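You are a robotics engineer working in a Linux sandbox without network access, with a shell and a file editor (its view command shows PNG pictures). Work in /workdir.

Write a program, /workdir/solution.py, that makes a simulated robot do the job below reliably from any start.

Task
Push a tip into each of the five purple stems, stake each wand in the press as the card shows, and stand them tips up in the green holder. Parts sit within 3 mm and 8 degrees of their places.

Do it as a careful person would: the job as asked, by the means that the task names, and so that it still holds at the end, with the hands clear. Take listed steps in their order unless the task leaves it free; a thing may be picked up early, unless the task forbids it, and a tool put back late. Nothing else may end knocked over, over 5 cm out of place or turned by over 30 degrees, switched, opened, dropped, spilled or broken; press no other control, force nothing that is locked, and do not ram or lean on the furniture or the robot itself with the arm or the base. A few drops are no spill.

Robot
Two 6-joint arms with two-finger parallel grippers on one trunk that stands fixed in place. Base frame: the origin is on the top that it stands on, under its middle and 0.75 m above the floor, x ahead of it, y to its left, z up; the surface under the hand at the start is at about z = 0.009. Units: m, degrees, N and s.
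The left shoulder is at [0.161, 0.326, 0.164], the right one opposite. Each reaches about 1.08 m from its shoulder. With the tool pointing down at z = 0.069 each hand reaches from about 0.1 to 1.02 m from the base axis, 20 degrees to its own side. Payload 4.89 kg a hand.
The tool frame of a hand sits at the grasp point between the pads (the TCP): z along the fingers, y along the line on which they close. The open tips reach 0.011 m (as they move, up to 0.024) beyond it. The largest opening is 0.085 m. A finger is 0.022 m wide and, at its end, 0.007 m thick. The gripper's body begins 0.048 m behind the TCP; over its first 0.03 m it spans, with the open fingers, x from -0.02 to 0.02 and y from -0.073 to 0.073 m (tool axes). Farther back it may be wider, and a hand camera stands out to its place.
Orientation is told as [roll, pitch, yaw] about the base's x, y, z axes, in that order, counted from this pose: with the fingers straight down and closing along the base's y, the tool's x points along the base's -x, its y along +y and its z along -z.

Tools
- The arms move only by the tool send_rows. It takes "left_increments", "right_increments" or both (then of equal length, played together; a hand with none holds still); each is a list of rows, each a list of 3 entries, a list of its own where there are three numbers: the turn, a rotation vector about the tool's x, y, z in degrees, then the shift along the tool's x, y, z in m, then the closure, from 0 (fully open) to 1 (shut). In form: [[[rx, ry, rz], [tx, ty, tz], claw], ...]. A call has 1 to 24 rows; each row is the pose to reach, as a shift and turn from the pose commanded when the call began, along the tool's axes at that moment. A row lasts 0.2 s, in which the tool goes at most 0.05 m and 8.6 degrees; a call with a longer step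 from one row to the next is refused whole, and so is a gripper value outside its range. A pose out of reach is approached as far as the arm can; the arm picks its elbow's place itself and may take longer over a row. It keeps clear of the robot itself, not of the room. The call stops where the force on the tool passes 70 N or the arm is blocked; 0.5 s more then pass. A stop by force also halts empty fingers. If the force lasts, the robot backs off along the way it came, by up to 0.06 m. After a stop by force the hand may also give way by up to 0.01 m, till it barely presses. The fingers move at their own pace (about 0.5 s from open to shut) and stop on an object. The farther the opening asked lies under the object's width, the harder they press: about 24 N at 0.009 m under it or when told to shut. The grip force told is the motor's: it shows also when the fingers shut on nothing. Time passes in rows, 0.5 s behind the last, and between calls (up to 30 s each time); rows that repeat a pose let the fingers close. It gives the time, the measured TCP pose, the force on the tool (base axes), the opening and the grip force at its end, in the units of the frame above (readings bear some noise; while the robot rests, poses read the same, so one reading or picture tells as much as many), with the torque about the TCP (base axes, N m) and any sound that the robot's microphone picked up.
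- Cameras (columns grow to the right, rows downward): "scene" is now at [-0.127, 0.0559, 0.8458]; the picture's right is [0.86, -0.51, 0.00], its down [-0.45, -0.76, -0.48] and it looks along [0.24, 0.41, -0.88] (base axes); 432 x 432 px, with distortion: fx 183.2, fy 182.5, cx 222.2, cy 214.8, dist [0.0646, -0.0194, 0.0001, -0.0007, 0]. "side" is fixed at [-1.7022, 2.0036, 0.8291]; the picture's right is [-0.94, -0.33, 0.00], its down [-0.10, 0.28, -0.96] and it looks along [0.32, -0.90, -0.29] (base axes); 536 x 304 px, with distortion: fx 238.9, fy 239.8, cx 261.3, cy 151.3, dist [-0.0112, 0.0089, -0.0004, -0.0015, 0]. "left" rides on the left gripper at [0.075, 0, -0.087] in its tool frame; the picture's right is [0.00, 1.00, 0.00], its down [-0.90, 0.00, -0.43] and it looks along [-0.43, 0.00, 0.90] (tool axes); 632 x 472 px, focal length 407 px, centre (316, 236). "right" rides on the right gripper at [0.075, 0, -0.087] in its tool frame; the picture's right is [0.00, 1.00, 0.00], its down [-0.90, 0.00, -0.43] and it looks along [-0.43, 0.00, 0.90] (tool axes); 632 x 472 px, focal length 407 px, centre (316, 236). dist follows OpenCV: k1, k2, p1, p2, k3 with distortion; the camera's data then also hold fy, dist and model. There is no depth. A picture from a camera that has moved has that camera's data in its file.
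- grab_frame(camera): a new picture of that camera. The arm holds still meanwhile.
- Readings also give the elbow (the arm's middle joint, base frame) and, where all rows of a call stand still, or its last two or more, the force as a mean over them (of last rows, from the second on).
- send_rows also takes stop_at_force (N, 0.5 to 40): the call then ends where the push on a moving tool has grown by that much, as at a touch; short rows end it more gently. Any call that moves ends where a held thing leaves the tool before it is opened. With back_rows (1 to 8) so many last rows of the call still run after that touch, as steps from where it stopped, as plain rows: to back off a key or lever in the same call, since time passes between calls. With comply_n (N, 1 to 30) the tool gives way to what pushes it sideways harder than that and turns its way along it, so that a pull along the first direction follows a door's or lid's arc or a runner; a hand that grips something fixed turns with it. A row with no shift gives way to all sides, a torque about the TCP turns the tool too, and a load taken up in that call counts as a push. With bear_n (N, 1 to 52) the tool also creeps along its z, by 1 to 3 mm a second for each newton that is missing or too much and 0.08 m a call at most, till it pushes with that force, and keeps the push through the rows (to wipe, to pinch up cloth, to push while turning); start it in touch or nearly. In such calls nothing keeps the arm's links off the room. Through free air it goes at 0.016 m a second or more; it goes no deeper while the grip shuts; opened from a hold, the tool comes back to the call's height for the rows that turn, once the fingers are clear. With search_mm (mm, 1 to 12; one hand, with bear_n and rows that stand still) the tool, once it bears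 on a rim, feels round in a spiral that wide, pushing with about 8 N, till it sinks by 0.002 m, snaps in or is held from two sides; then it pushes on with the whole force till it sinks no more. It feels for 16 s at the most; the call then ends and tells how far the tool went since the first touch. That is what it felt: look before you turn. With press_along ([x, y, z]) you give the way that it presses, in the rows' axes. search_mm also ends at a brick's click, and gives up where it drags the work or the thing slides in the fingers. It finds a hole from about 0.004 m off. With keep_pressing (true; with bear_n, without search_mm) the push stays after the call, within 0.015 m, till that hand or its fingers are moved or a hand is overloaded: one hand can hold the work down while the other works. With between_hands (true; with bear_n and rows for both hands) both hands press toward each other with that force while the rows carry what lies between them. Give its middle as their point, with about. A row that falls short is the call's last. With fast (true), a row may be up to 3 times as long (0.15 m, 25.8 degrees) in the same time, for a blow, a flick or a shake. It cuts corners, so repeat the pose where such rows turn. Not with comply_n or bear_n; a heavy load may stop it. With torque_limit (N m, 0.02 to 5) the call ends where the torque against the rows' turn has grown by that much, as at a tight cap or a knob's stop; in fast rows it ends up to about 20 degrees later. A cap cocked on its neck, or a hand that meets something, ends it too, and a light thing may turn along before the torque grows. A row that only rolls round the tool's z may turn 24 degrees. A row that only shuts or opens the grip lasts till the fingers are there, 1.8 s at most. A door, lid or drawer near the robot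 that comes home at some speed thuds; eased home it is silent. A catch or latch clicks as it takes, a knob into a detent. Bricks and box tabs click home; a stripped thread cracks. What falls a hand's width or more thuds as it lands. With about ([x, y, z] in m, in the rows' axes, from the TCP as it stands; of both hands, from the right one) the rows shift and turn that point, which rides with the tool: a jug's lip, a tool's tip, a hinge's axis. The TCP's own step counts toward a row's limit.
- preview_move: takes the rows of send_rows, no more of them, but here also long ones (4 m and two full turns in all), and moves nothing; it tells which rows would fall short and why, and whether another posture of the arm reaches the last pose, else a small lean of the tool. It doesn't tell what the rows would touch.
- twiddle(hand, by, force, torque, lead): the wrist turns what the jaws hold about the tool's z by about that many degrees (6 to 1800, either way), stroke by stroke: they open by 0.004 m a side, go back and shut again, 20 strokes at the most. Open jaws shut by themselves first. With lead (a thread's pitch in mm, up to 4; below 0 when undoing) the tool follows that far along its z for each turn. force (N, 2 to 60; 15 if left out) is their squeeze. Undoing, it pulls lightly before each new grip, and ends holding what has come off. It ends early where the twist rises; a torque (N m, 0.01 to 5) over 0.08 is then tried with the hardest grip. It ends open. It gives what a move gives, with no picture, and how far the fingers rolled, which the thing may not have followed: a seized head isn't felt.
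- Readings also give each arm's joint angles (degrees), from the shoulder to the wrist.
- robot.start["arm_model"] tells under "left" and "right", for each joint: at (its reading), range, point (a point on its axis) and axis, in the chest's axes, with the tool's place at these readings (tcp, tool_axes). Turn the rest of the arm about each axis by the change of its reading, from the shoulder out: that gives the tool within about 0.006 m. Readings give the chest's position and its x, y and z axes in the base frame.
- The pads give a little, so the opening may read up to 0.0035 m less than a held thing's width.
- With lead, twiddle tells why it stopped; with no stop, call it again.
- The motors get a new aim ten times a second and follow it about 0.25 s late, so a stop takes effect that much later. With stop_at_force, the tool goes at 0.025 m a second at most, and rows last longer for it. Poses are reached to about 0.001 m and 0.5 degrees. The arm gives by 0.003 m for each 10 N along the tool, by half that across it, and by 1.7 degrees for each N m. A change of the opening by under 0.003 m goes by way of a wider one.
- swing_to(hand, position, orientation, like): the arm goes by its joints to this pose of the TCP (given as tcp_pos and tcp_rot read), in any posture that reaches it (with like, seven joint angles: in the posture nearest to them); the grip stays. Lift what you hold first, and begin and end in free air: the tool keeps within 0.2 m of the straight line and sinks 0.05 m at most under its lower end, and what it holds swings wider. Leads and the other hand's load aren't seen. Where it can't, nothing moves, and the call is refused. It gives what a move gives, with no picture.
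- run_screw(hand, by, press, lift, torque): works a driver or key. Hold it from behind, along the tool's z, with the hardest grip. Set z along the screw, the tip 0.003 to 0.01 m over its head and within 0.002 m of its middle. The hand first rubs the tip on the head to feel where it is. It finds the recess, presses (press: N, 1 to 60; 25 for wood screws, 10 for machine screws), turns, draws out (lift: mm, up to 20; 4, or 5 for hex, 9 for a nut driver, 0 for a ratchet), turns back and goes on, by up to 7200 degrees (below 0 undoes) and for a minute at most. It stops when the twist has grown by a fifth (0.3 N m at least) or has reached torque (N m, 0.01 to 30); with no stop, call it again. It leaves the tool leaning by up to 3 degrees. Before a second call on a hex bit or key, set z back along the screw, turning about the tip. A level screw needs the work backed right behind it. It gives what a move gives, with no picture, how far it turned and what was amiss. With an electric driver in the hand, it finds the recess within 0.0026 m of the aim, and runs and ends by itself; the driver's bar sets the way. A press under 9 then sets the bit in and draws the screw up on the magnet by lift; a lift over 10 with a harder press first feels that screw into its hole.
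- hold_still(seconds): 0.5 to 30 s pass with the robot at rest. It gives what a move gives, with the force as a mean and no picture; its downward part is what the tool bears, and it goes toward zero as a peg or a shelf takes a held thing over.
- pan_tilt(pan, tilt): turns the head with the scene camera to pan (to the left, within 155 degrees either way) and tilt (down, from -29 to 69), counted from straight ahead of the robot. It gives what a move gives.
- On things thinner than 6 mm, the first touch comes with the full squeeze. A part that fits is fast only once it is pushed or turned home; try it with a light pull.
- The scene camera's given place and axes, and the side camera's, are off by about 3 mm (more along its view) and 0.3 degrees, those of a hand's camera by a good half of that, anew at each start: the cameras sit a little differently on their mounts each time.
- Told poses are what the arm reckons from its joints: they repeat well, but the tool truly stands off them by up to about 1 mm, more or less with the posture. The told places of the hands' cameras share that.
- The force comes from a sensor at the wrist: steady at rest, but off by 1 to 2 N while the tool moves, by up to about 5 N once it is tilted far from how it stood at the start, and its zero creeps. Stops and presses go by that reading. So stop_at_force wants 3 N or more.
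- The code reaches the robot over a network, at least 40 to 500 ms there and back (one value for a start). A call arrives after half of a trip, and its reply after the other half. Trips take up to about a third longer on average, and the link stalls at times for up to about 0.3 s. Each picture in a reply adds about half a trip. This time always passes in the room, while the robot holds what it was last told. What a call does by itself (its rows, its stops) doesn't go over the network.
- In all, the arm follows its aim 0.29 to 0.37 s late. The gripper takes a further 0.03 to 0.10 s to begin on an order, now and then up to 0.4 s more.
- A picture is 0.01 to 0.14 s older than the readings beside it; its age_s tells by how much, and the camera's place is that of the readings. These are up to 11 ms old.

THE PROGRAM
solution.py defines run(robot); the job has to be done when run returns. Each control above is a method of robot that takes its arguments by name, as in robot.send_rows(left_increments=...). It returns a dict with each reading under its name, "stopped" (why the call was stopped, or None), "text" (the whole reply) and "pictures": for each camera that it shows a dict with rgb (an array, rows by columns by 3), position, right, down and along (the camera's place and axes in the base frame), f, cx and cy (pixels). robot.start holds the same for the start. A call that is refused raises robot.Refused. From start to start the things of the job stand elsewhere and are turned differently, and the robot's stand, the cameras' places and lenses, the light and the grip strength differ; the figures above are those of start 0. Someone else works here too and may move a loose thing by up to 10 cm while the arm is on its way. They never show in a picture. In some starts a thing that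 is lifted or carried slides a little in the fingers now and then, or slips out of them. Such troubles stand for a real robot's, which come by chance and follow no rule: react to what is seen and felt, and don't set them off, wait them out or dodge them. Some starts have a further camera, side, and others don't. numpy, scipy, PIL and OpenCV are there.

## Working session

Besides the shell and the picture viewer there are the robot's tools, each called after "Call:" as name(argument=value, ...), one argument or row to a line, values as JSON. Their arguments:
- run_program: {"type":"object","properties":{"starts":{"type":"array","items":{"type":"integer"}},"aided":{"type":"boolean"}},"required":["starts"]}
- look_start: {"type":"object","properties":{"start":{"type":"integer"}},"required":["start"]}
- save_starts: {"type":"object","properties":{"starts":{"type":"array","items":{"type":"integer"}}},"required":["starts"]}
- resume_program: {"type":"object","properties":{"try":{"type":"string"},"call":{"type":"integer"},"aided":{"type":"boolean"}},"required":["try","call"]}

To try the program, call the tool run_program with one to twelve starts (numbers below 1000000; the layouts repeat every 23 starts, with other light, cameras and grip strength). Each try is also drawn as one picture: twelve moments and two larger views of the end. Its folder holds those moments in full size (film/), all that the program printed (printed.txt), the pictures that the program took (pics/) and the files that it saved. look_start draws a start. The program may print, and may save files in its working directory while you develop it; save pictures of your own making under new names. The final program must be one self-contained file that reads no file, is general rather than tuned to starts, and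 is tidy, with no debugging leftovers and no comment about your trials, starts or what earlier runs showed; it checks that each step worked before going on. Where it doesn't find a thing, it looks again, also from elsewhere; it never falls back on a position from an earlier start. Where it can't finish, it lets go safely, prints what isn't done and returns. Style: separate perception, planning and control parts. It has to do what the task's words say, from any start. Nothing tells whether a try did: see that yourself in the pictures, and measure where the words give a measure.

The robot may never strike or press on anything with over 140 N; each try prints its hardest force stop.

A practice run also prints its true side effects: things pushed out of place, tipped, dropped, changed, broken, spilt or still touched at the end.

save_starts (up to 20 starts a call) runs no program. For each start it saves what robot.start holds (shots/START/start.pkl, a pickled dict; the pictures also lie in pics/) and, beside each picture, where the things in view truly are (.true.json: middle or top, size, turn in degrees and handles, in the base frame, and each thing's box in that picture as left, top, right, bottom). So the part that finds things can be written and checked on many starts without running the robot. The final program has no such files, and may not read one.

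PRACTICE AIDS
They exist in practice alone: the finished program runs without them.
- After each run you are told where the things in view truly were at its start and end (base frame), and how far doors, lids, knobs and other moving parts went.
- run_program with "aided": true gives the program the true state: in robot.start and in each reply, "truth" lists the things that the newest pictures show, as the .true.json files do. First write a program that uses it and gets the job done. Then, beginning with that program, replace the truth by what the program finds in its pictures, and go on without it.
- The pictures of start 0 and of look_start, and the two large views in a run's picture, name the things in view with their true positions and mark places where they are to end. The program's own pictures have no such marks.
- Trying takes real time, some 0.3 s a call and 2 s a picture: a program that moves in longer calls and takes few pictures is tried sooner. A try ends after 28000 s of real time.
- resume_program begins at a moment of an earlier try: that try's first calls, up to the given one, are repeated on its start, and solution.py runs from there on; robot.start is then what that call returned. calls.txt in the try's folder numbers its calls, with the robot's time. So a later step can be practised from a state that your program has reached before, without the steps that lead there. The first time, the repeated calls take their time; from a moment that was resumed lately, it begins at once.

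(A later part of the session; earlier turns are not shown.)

View /workdir/v/a.png

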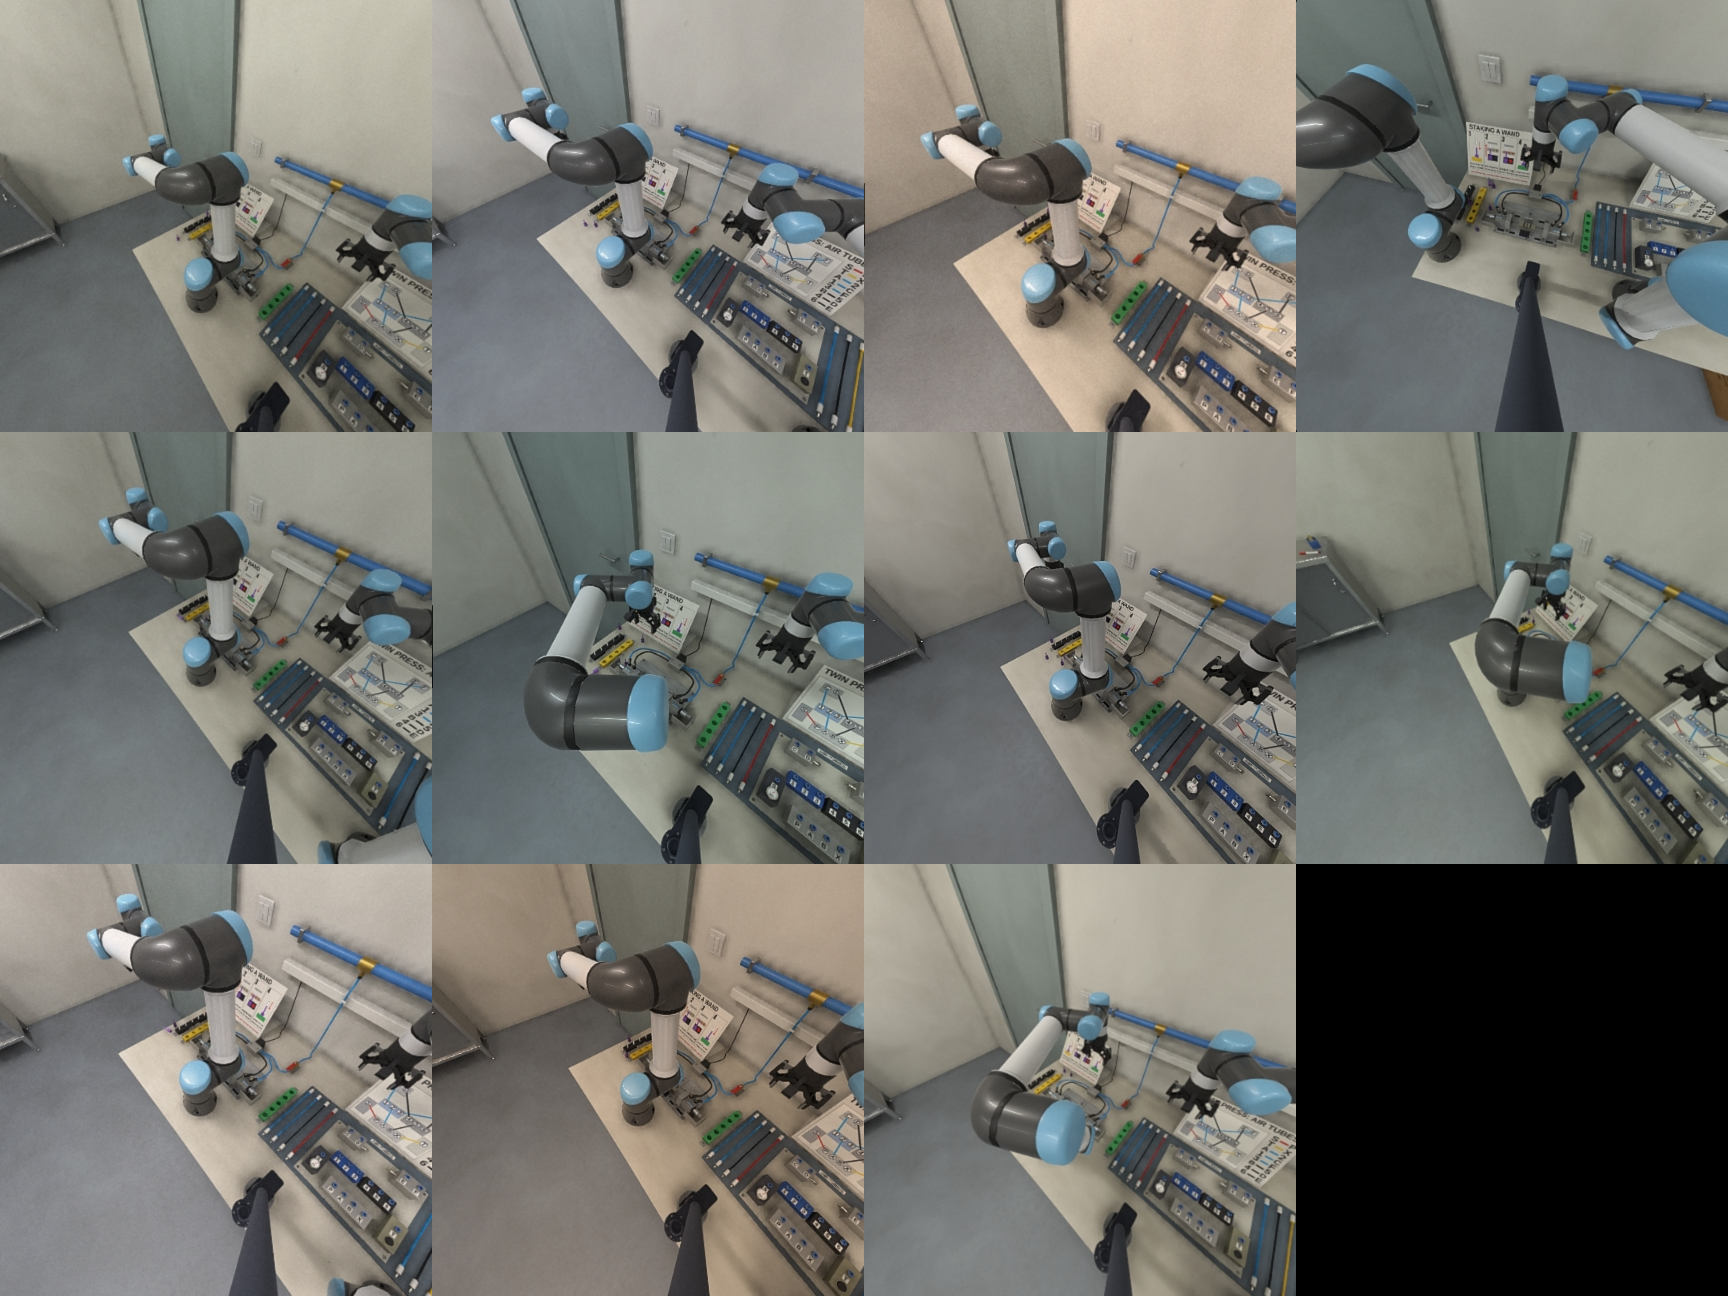

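```bash
cd /workdir; cat > lib0.py <<'EOF'
import numpy as np, cv2, pickle, time
from scipy.spatial.transform import Rotation as Rot
R0=np.diag([-1.,1,-1])
def rpy(r,p,y): return Rot.from_euler('xyz',[r,p,y],degrees=True).as_matrix()@R0
def to_rpy(R): return Rot.from_matrix(R@R0.T).as_euler('xyz',degrees=True)
class Arm:
    def __init__(s,robot,side):
        s.robot=robot; s.side=side; s.r=robot.start
        s.p=np.array(s.r[side+'_tcp_pos']); s.R=rpy(*s.r[side+'_tcp_rot']); s.claw=1-s.r[side+'_finger_gap']/0.085
        s.claw=float(np.clip(s.claw,0,1))
    def move(s,p=None,R=None,claw=None,step=0.04,ang=8,hold=0,**kw):
        p=s.p if p is None else np.array(p,float); R=s.R if R is None else R
        if claw is not None: s.claw=claw
        rv=Rot.from_matrix(s.R.T@R).as_rotvec()
        n=int(max(1,np.ceil(np.linalg.norm(p-s.p)/step),np.ceil(np.degrees(np.linalg.norm(rv))/ang)))
        poses=[(s.p+(p-s.p)*k/n, s.R@Rot.from_rotvec(rv*k/n).as_matrix()) for k in range(1,n+1)]
        poses+=[poses[-1]]*hold
        for i in range(0,len(poses),24):
            ch=poses[i:i+24]
            rows=[[Rot.from_matrix(s.R.T@b).as_rotvec(degrees=True).tolist(),(s.R.T@(a-s.p)).tolist(),s.claw] for a,b in ch]
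            s.r=s.robot.send_rows(**{s.side+'_increments':rows},**kw)
            s.p,s.R=ch[-1]
            if s.r['stopped']:
                print('STOP',s.r['text'])
                s.p=np.array(s.r[s.side+'_tcp_pos']); s.R=rpy(*s.r[s.side+'_tcp_rot']); break
        r=s.r;k=s.side
        print(k,'want',np.round(p,4),np.round(to_rpy(R),1),'got',r[k+'_tcp_pos'],r[k+'_tcp_rot'],'F',r[k+'_force'],'gap',r[k+'_finger_gap'],r[k+'_grasp_force'],r[k+'_joint angles'],'t',r['clock'])
        return s.r
    def look(s,name):
        r=s.robot.grab_frame(camera=s.side)
        pickle.dump(r,open(name+'.pkl','wb'))
        return r
    def view(s,target,dist,R,name):
        along=R@np.array([-0.4305,0,0.9026])
        cam=np.array(target)-along*dist
        s.move(cam-R@np.array([0.075,0,-0.087]),R)
        return s.look(name)
EOF
cat lib0.py > solution.py; cat >> solution.py <<'EOF'
def run(robot):
    L=Arm(robot,'left'); Rr=Arm(robot,'right')
    r=Rr.move([0.45,-0.3,0.33]); print(r['text']); print({k:type(v) for k,v in r.items()}, list(r['pictures']))
    L.move([0.45,0.6,0.33])
    r=L.view([0.575,0.294,0.12],0.3,rpy(0,-25,0),'card')
    print(r['text']); print(r.get('truth'))
    r=L.view([0.27,0.08,0.03],0.35,rpy(0,25,0),'p0');print(r.get('truth'))
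    L.view([0.27,0.08,0.03],0.2,rpy(0,25,0),'p1')
    L.view([0.26,0.08,0.03],0.2,rpy(0,0,0),'p2')
    L.view([0.25,0.08,0.03],0.2,rpy(0,-20,0),'p3')
    L.view([0.25,0.08,0.03],0.2,rpy(0,0,-90),'p4')
    L.view([0.25,0.08,0.03],0.23,rpy(0,-25,-90),'p5')
    L.view([0.25,0.08,0.03],0.2,rpy(0,0,-90),'p4')
    L.move([0.3,0.1,0.25],rpy(0,0,0))
    r=L.view([0.35,0.38,0.0],0.35,rpy(0,0,0),'s0');print(r.get('truth'))
    r=Rr.view([0.31,-0.18,0.03],0.25,rpy(0,10,0),'g0');print(r.get('truth'))
EOF
```

```text
(no output)
```

Call:
run_program(
  starts=[2],
  aided=true,
)

```text
start 2: the program ran to its end; ended at 32 s after 23 calls; force stops 0; side effects: none; picture: runs/004_start2/film.png
truly, at the start (base frame, m): purple stem middle [0.33, 0.285, 0.027], turned -170.0 degrees; purple stem middle [0.314, 0.306, 0.009], turned -72.0 degrees; purple stem middle [0.267, 0.454, 0.027], turned 0.0 degrees; purple stem middle [0.154, 0.337, 0.009], turned 107.0 degrees; purple stem middle [0.36, 0.492, 0.009], turned 178.0 degrees; batch press air lever middle [0.486, -0.13, 0.044], turned to 0.0 degrees (shut 90.0, open 0.0); staking card middle [0.575, 0.294, 0.12], turned -90.0 degrees; second light switch rocker middle [0.686, 0.337, 0.443], turned to 7.0 degrees (shut -7.0, open 7.0); light switch rocker middle [0.686, 0.364, 0.443], turned to 7.0 degrees (shut -7.0, open 7.0); batch press trigger middle [0.213, 0.073, 0.035], slid to -0.0 (shut 0.0, open 0.003)
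truly, at the end (base frame, m): purple stem middle [0.33, 0.285, 0.027], turned -170.0 degrees; purple stem middle [0.314, 0.306, 0.009], turned -72.0 degrees; purple stem middle [0.267, 0.454, 0.027], turned 0.0 degrees; purple stem middle [0.154, 0.337, 0.009], turned 107.0 degrees; purple stem middle [0.36, 0.492, 0.009], turned 178.0 degrees; doe foot tip middle [0.226, 0.425, 0.028], turned 90.0 degrees; doe foot tip middle [0.268, 0.425, 0.028], turned 90.0 degrees; doe foot tip middle [0.31, 0.425, 0.028], turned 90.0 degrees; doe foot tip middle [0.352, 0.425, 0.028], turned 90.0 degrees; doe foot tip middle [0.394, 0.425, 0.028], turned 90.0 degrees; batch press air lever middle [0.486, -0.13, 0.044], turned to 0.0 degrees (shut 90.0, open 0.0); batch press trigger middle [0.213, 0.073, 0.035], slid to -0.0 (shut 0.0, open 0.003); staking card middle [0.575, 0.294, 0.12], turned -90.0 degrees
truly, parts that move: batch press air lever turns from 90 (shut) to 0 (open) degrees: 0 at the start, 0 to 0 on the way, 0 at the end; second light switch rocker turns from -7 (shut) to 7 (open) degrees: 7 at the start, 7 to 7 on the way, 7 at the end; light switch rocker turns from -7 (shut) to 7 (open) degrees: 7 at the start, 7 to 7 on the way, 7 at the end; batch press trigger slides from 0 (shut) to 3 (open) mm: -0 at the start, -0 to -0 on the way, -0 at the end; left staking pin slides from 0 (shut) to 6 (open) mm: -0 at the start, -0 to -0 on the way, -0 at the end; right staking pin slides from 0 (shut) to 6 (open) mm: -0 at the start, -0 to -0 on the way, -0 at the end
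: [0.0, 0.0, 1.0], 'pivot': [0.51, -0.13, 0.0], 'now': 0.0, 'shut_open': [90.0, 0.0]}, {'name': 'staking card', 'centre': [0.575, 0.294, 0.12], 'size': [0.36, 0.178, 0.239], 'yaw': -90.0, 'tilt': 0, 'foot_top_z': [0.0, 0.239]}, {'name': 'batch press trigger', 'centre': [0.213, 0.073, 0.035], 'moves': 'slides', 'axis': [0.0, 0.0, -1.0], 'now': -0.0, 'shut_open': [0.0, 0.003]}]
right want [ 0.3019 -0.18    0.1722] [ 0. 10.  0.] got [0.3021, -0.1799, 0.172] [-0.2, 9.9, 0.0] F [1.2, -0.1, -0.4] gap 0.0851 0.0 [19.2, -15.7, 0.0, 127.6, 102.5, 87.0, 19.0] t 31.9
[{'name': 'purple stem', 'centre': [0.33, 0.285, 0.027], 'size': [0.018, 0.018, 0.054], 'yaw': -170.0, 'tilt': 0, 'foot_top_z': [0.0, 0.054]}, {'name': 'purple stem', 'centre': [0.314, 0.306, 0.009], 'size': [0.018, 0.018, 0.054], 'yaw': -72.0, 'tilt': 90, 'foot_top_z': [-0.003, 0.02]}, {'name': 'purple stem', 'centre': [0.267, 0.454, 0.027], 'size': [0.018, 0.018, 0.054], 'yaw': 0.0, 'tilt': 0, 'foot_top_z': [0.0, 0.054]}, {'name': 'purple stem', 'centre': [0.154, 0.337, 0.009], 'size': [0.018, 0.018, 0.054], 'yaw': 107.0, 'tilt': 90, 'foot_top_z': [0.0, 0.018]}, {'name': 'purple stem', 'centre': [0.36, 0.492, 0.009], 'size': [0.018, 0.018, 0.054], 'yaw': 178.0, 'tilt': 90, 'foot_top_z': [0.0, 0.018]}, {'name': 'doe foot tip', 'centre': [0.226, 0.425, 0.028], 'size': [0.006, 0.005, 0.028], 'yaw': 90.0, 'tilt': 0, 'foot_top_z': [0.014, 0.042]}, {'name': 'doe foot tip', 'centre': [0.268, 0.425, 0.028], 'size': [0.006, 0.005, 0.028], 'yaw': 90.0, 'tilt': 0, 'foot_top_z': [0.014, 0.042]}, {'name': 'doe foot tip', 'centre': [0.31, 0.425, 0.028], 'size': [0.006, 0.005, 0.028], 'yaw': 90.0, 'tilt': 0, 'foot_top_z': [0.014, 0.042]}, {'name': 'doe foot tip', 'centre': [0.352, 0.425, 0.028], 'size': [0.006, 0.005, 0.028], 'yaw':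 90.0, 'tilt': 0, 'foot_top_z': [0.014, 0.042]}, {'name': 'doe foot tip', 'centre': [0.394, 0.425, 0.028], 'size': [0.006, 0.005, 0.028], 'yaw': 90.0, 'tilt': 0, 'foot_top_z': [0.014, 0.042]}, {'name': 'batch press air lever', 'centre': [0.486, -0.13, 0.044], 'handles': [[0.47, -0.13, 0.044]], 'moves': 'turns', 'axis': [0.0, 0.0, 1.0], 'pivot': [0.51, -0.13, 0.0], 'now': 0.0, 'shut_open': [90.0, 0.0]}, {'name': 'batch press trigger', 'centre': [0.213, 0.073, 0.035], 'moves': 'slides', 'axis': [0.0, 0.0, -1.0], 'now': -0.0, 'shut_open': [0.0, 0.003]}, {'name': 'staking card', 'centre': [0.575, 0.294, 0.12], 'size': [0.36, 0.178, 0.239], 'yaw': -90.0, 'tilt': 0, 'foot_top_z': [0.0, 0.239]}]
```

```bash
cd /workdir/runs/004_start2; ls -R . | head -100; cut -c1-260 printed.txt; cat calls.txt | cut -c1-200
```

```text
.:
calls.txt
card.pkl
film
film.png
g0.pkl
p0.pkl
p1.pkl
p2.pkl
p3.pkl
p4.pkl
p5.pkl
pics
printed.txt
s0.pkl
solution.py

./film:
00_0s.png
01_6s.png
02_6s.png
03_11s.png
04_16s.png
05_16s.png
06_22s.png
07_22s.png
08_27s.png
09_32s.png
10_32s.png
11_32s.png

./pics:
000_left.json
000_left.png
000_right.json
000_right.png
000_scene.json
000_scene.png
000_side.json
000_side.png
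005_left.json
005_left.png
008_left.json
008_left.png
010_left.json
010_left.png
012_left.json
012_left.png
015_left.json
015_left.png
017_left.json
017_left.png
020_left.json
020_left.png
022_left.json
022_left.png
026_left.json
026_left.png
028_right.json
028_right.png
right want [ 0.45 -0.3   0.33] [ 0.  -0.1  0. ] got [0.4497, -0.2998, 0.3297] [0.2, -0.2, 0.0] F [-0.1, 0.8, 0.2] gap 0.0851 0.1 [-2.1, -14.7, 0.0, 105.2, 90.8, 89.8, -2.2] t 2.6
clock: 2.6
left_tcp_pos: [0.2069, 0.9228, 0.3143]
left_tcp_rot: [0.0, 0.0, 0.0]
left_force: [0.0, -0.1, 0.0]
left_torque: [0.04, -0.02, -0.01]
left_finger_gap: 0.0851
left_grasp_force: 0.0
left_joint angles: [-88.6, 2.1, 0.0, 92.6, 94.7, 90.0, -88.6]
left_elbow: [0.0671, 0.4359, 0.5891]
right_tcp_pos: [0.4497, -0.2998, 0.3297]
right_tcp_rot: [0.2, -0.2, 0.0]
right_force: [-0.1, 0.8, 0.2]
right_torque: [-0.11, 0.02, -0.01]
right_finger_gap: 0.0851
right_grasp_force: 0.1
right_joint angles: [-2.1, -14.7, 0.0, 105.2, 90.8, 89.8, -2.2]
right_elbow: [-0.047, -0.4089, 0.5752]
right joints allow a turn about the tool's z of: [170.0, -170.0]
chest position: [0.0001, 0.0, 0.1639]
chest axes: [[1.0, -0.0001, 0.0], [0.0001, 1.0, 0.0], [0.0, 0.0, 1.0]]
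head pan, tilt: [11.2, 68.8]
{'stopped': <class 'NoneType'>, 'text': <class 'str'>, 'clock': <class 'float'>, 'left_tcp_pos': <class 'list'>, 'left_tcp_rot': <class 'list'>, 'left_force': <class 'list'>, 'left_torque': <class 'list'>, 'left_finger_gap': <class 'float'>, 'left_grasp_force'
left want [0.45 0.6  0.33] [0. 0. 0.] got [0.4496, 0.5996, 0.3299] [0.1, 0.1, 0.0] F [-0.1, 0.0, 0.0] gap 0.0851 0.0 [-42.9, -11.4, 0.0, 102.7, 91.3, 90.1, -42.9] t 5.7
left want [0.4483 0.294  0.2637] [  0. -25.   0.] got [0.4474, 0.2939, 0.2639] [-0.1, -25.0, 0.2] F [-0.9, 0.3, 0.3] gap 0.0851 0.1 [-1.6, -26.1, 0.0, 131.6, 130.5, 89.3, -1.3] t 8.2
taken
[{'name': 'purple stem', 'centre': [0.33, 0.285, 0.027], 'size': [0.018, 0.018, 0.054], 'yaw': -170.0, 'tilt': 0, 'foot_top_z': [0.0, 0.054]}, {'name': 'purple stem', 'centre': [0.314, 0.306, 0.009], 'size': [0.018, 0.018, 0.054], 'yaw': -72.0, 'tilt': 90, 'fo
left want [0.2982 0.08   0.2694] [ 0. 25.  0.] got [0.2978, 0.0805, 0.27] [0.1, 24.7, 0.0] F [0.7, -0.3, 0.0] gap 0.0851 0.1 [28.9, -2.5, 0.0, 101.5, 77.0, 78.5, 26.6] t 10.8
[{'name': 'purple stem', 'centre': [0.33, 0.285, 0.027], 'size': [0.018, 0.018, 0.054], 'yaw': -170.0, 'tilt': 0, 'foot_top_z': [0.0, 0.054]}, {'name': 'purple stem', 'centre': [0.314, 0.306, 0.009], 'size': [0.018, 0.018, 0.054], 'yaw': -72.0, 'tilt': 90, 'fo
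left want [0.2995 0.08   0.1194] [ 0. 25.  0.] got [0.2994, 0.0796, 0.1194] [0.2, 25.1, 0.0] F [0.7, -0.8, 0.2] gap 0.0851 0.1 [28.8, 5.5, 0.0, 116.9, 100.0, 78.4, 26.4] t 12.7
left want [0.2489 0.08   0.1235] [0. 0. 0.] got [0.2488, 0.0799, 0.124] [-0.3, 0.1, -0.1] F [0.3, -0.2, -0.3] gap 0.0851 0.0 [40.6, -8.3, 0.0, 132.2, 124.0, 89.7, 40.5] t 14.6
left want [0.2076 0.08   0.1141] [  0. -20.   0.] got [0.2074, 0.0801, 0.1142] [-0.2, -20.0, 0.0] F [-0.4, 0.6, 0.3] gap 0.0851 0.2 [56.4, -9.8, 0.0, 141.6, 143.4, 106.4, 54.6] t 16.3
left want [0.25   0.0911 0.1235] [  0.   0. -90.] got [0.25, 0.0907, 0.1238] [-0.1, -0.1, -90.2] F [0.1, -0.3, 0.2] gap 0.0851 0.0 [39.3, -9.6, 0.0, 133.2, 123.6, 89.9, -50.9] t 19.8
left want [0.25   0.1527 0.1291] [  0. -25. -90.] got [0.2492, 0.1523, 0.1288] [0.3, -24.9, -90.3] F [-0.2, -1.1, -0.7] gap 0.0851 0.0 [9.1, -34.0, 0.0, 150.6, 120.9, 65.5, -80.2] t 21.6
left want [0.25   0.0911 0.1235] [  0.   0. -90.] got [0.25, 0.0906, 0.1243] [0.2, -0.1, -90.2] F [0.5, -0.1, 0.4] gap 0.0851 0.0 [39.4, -9.7, 0.0, 133.3, 123.8, 90.0, -50.8] t 23.5
left want [0.3  0.1  0.25] [0. 0. 0.] got [0.2991, 0.1, 0.2504] [0.3, -0.2, 0.1] F [0.2, -0.1, -0.2] gap 0.0851 0.1 [33.8, -14.5, 0.0, 116.7, 102.3, 90.3, 33.9] t 27.0
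left want [0.2743 0.38   0.2289] [0. 0. 0.] got [0.2736, 0.3797, 0.2288] [-0.1, -0.3, 0.0] F [-0.1, 0.0, 0.0] gap 0.0851 0.0 [-27.7, -49.1, 0.0, 135.0, 86.0, 89.8, -27.7] t 29.4
[{'name': 'purple stem', 'centre': [0.33, 0.285, 0.027], 'size': [0.018, 0.018, 0.054], 'yaw': -170.0, 'tilt': 0, 'foot_top_z': [0.0, 0.054]}, {'name': 'purple stem', 'centre': [0.314, 0.306, 0.009], 'size': [0.018, 0.018, 0.054], 'yaw': -72.0, 'tilt': 90, 'fo
right want [ 0.3019 -0.18    0.1722] [ 0. 10.  0.] got [0.3021, -0.1799, 0.172] [-0.2, 9.9, 0.0] F [1.2, -0.1, -0.4] gap 0.0851 0.0 [19.2, -15.7, 0.0, 127.6, 102.5, 87.0, 19.0] t 31.9
[{'name': 'purple stem', 'centre': [0.33, 0.285, 0.027], 'size': [0.018, 0.018, 0.054], 'yaw': -170.0, 'tilt': 0, 'foot_top_z': [0.0, 0.054]}, {'name': 'purple stem', 'centre': [0.314, 0.306, 0.009], 'size': [0.018, 0.018, 0.054], 'yaw': -72.0, 'tilt': 90, 'fo
1 2.6 s send_rows
2 5.7 s send_rows
3 8.2 s send_rows
4 8.3 s grab_frame
5 10.8 s send_rows
6 11.0 s grab_frame
7 12.7 s send_rows
8 12.8 s grab_frame
9 14.6 s send_rows
10 14.7 s grab_frame
11 16.3 s send_rows
12 16.4 s grab_frame
13 19.8 s send_rows
14 19.9 s grab_frame
15 21.6 s send_rows
16 21.8 s grab_frame
17 23.5 s send_rows
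18 23.6 s grab_frame
19 27.0 s send_rows
20 29.4 s send_rows
21 29.6 s grab_frame
22 31.9 s send_rows
23 32.1 s grab_frame
```

View /workdir/runs/004_start2/film.png

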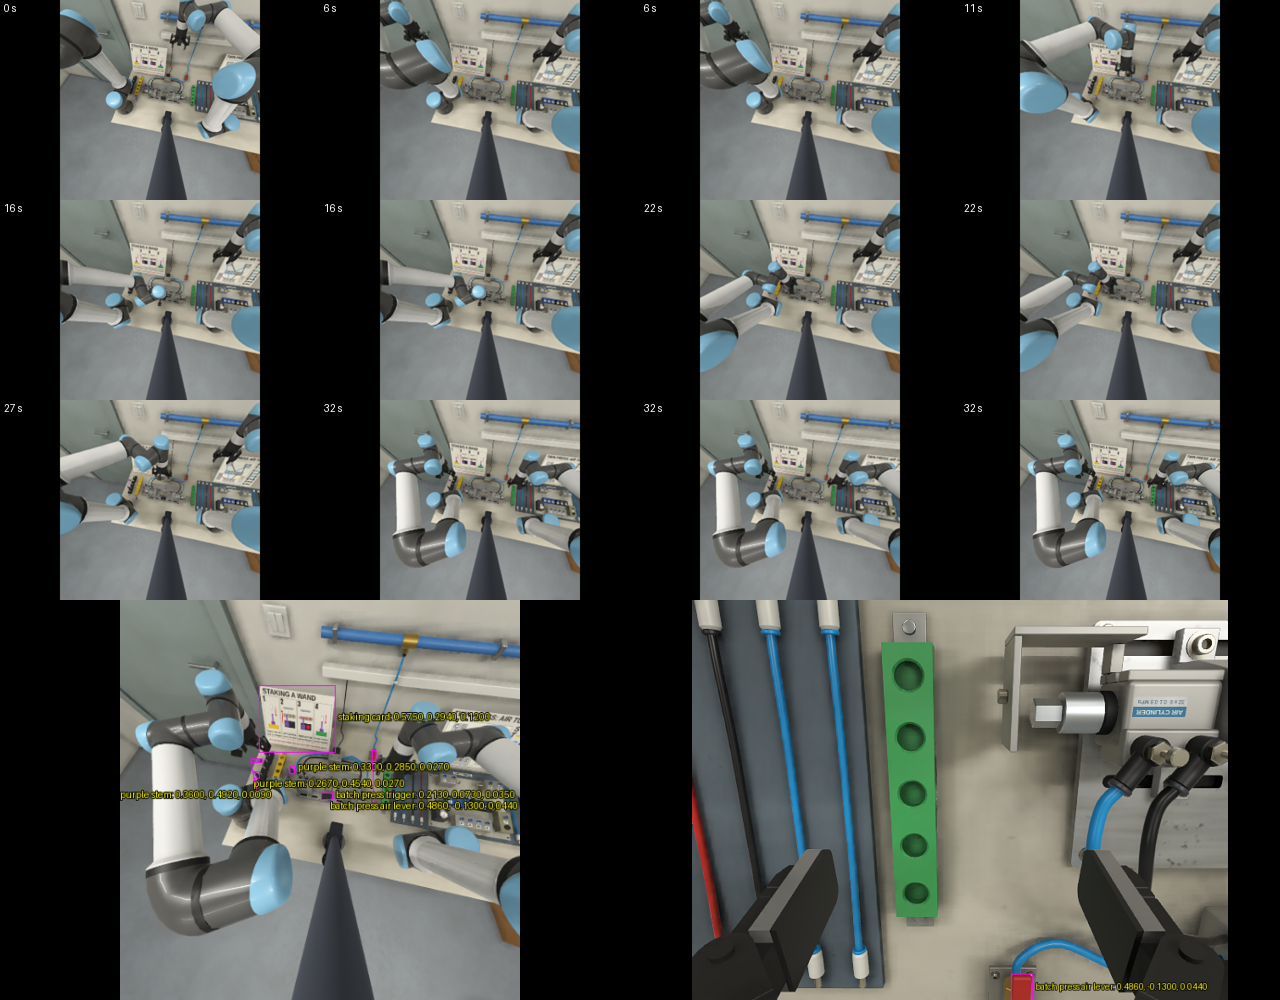

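```bash
cd /workdir; cat > mont.py <<'EOF'
import sys,cv2,numpy as np,pickle
# usage: mont.py out cols scale rot files...
out,cols,sc,rot=sys.argv[1],int(sys.argv[2]),float(sys.argv[3]),int(sys.argv[4])
ims=[]
for f in sys.argv[5:]:
    if f.endswith('.pkl'):
        im=list(pickle.load(open(f,'rb'))['pictures'].values())[0]['rgb'][:,:,::-1]
    else: im=cv2.imread(f)
    if rot: im=im[::-1,::-1]
    im=cv2.resize(np.ascontiguousarray(im),None,fx=sc,fy=sc,interpolation=cv2.INTER_CUBIC if sc>1 else cv2.INTER_AREA)
    cv2.putText(im,f.split('/')[-1][:-4],(4,16),0,0.55,(0,255,255),2)
    ims.append(im)
h=max(i.shape[0] for i in ims);w=max(i.shape[1] for i in ims)
ims=[np.pad(i,((0,h-i.shape[0]),(0,w-i.shape[1]),(0,0))) for i in ims]
while len(ims)%cols: ims.append(ims[0]*0)
cv2.imwrite(out,np.vstack([np.hstack(ims[i:i+cols]) for i in range(0,len(ims),cols)]))
EOF
R=runs/004_start2; python mont.py v/a.png 1 2 1 $R/card.pkl; python mont.py v/b.png 2 1.5 1 $R/p[0-5].pkl; python mont.py v/c.png 1 2 1 $R/s0.pkl
```

```text
(no output)
```

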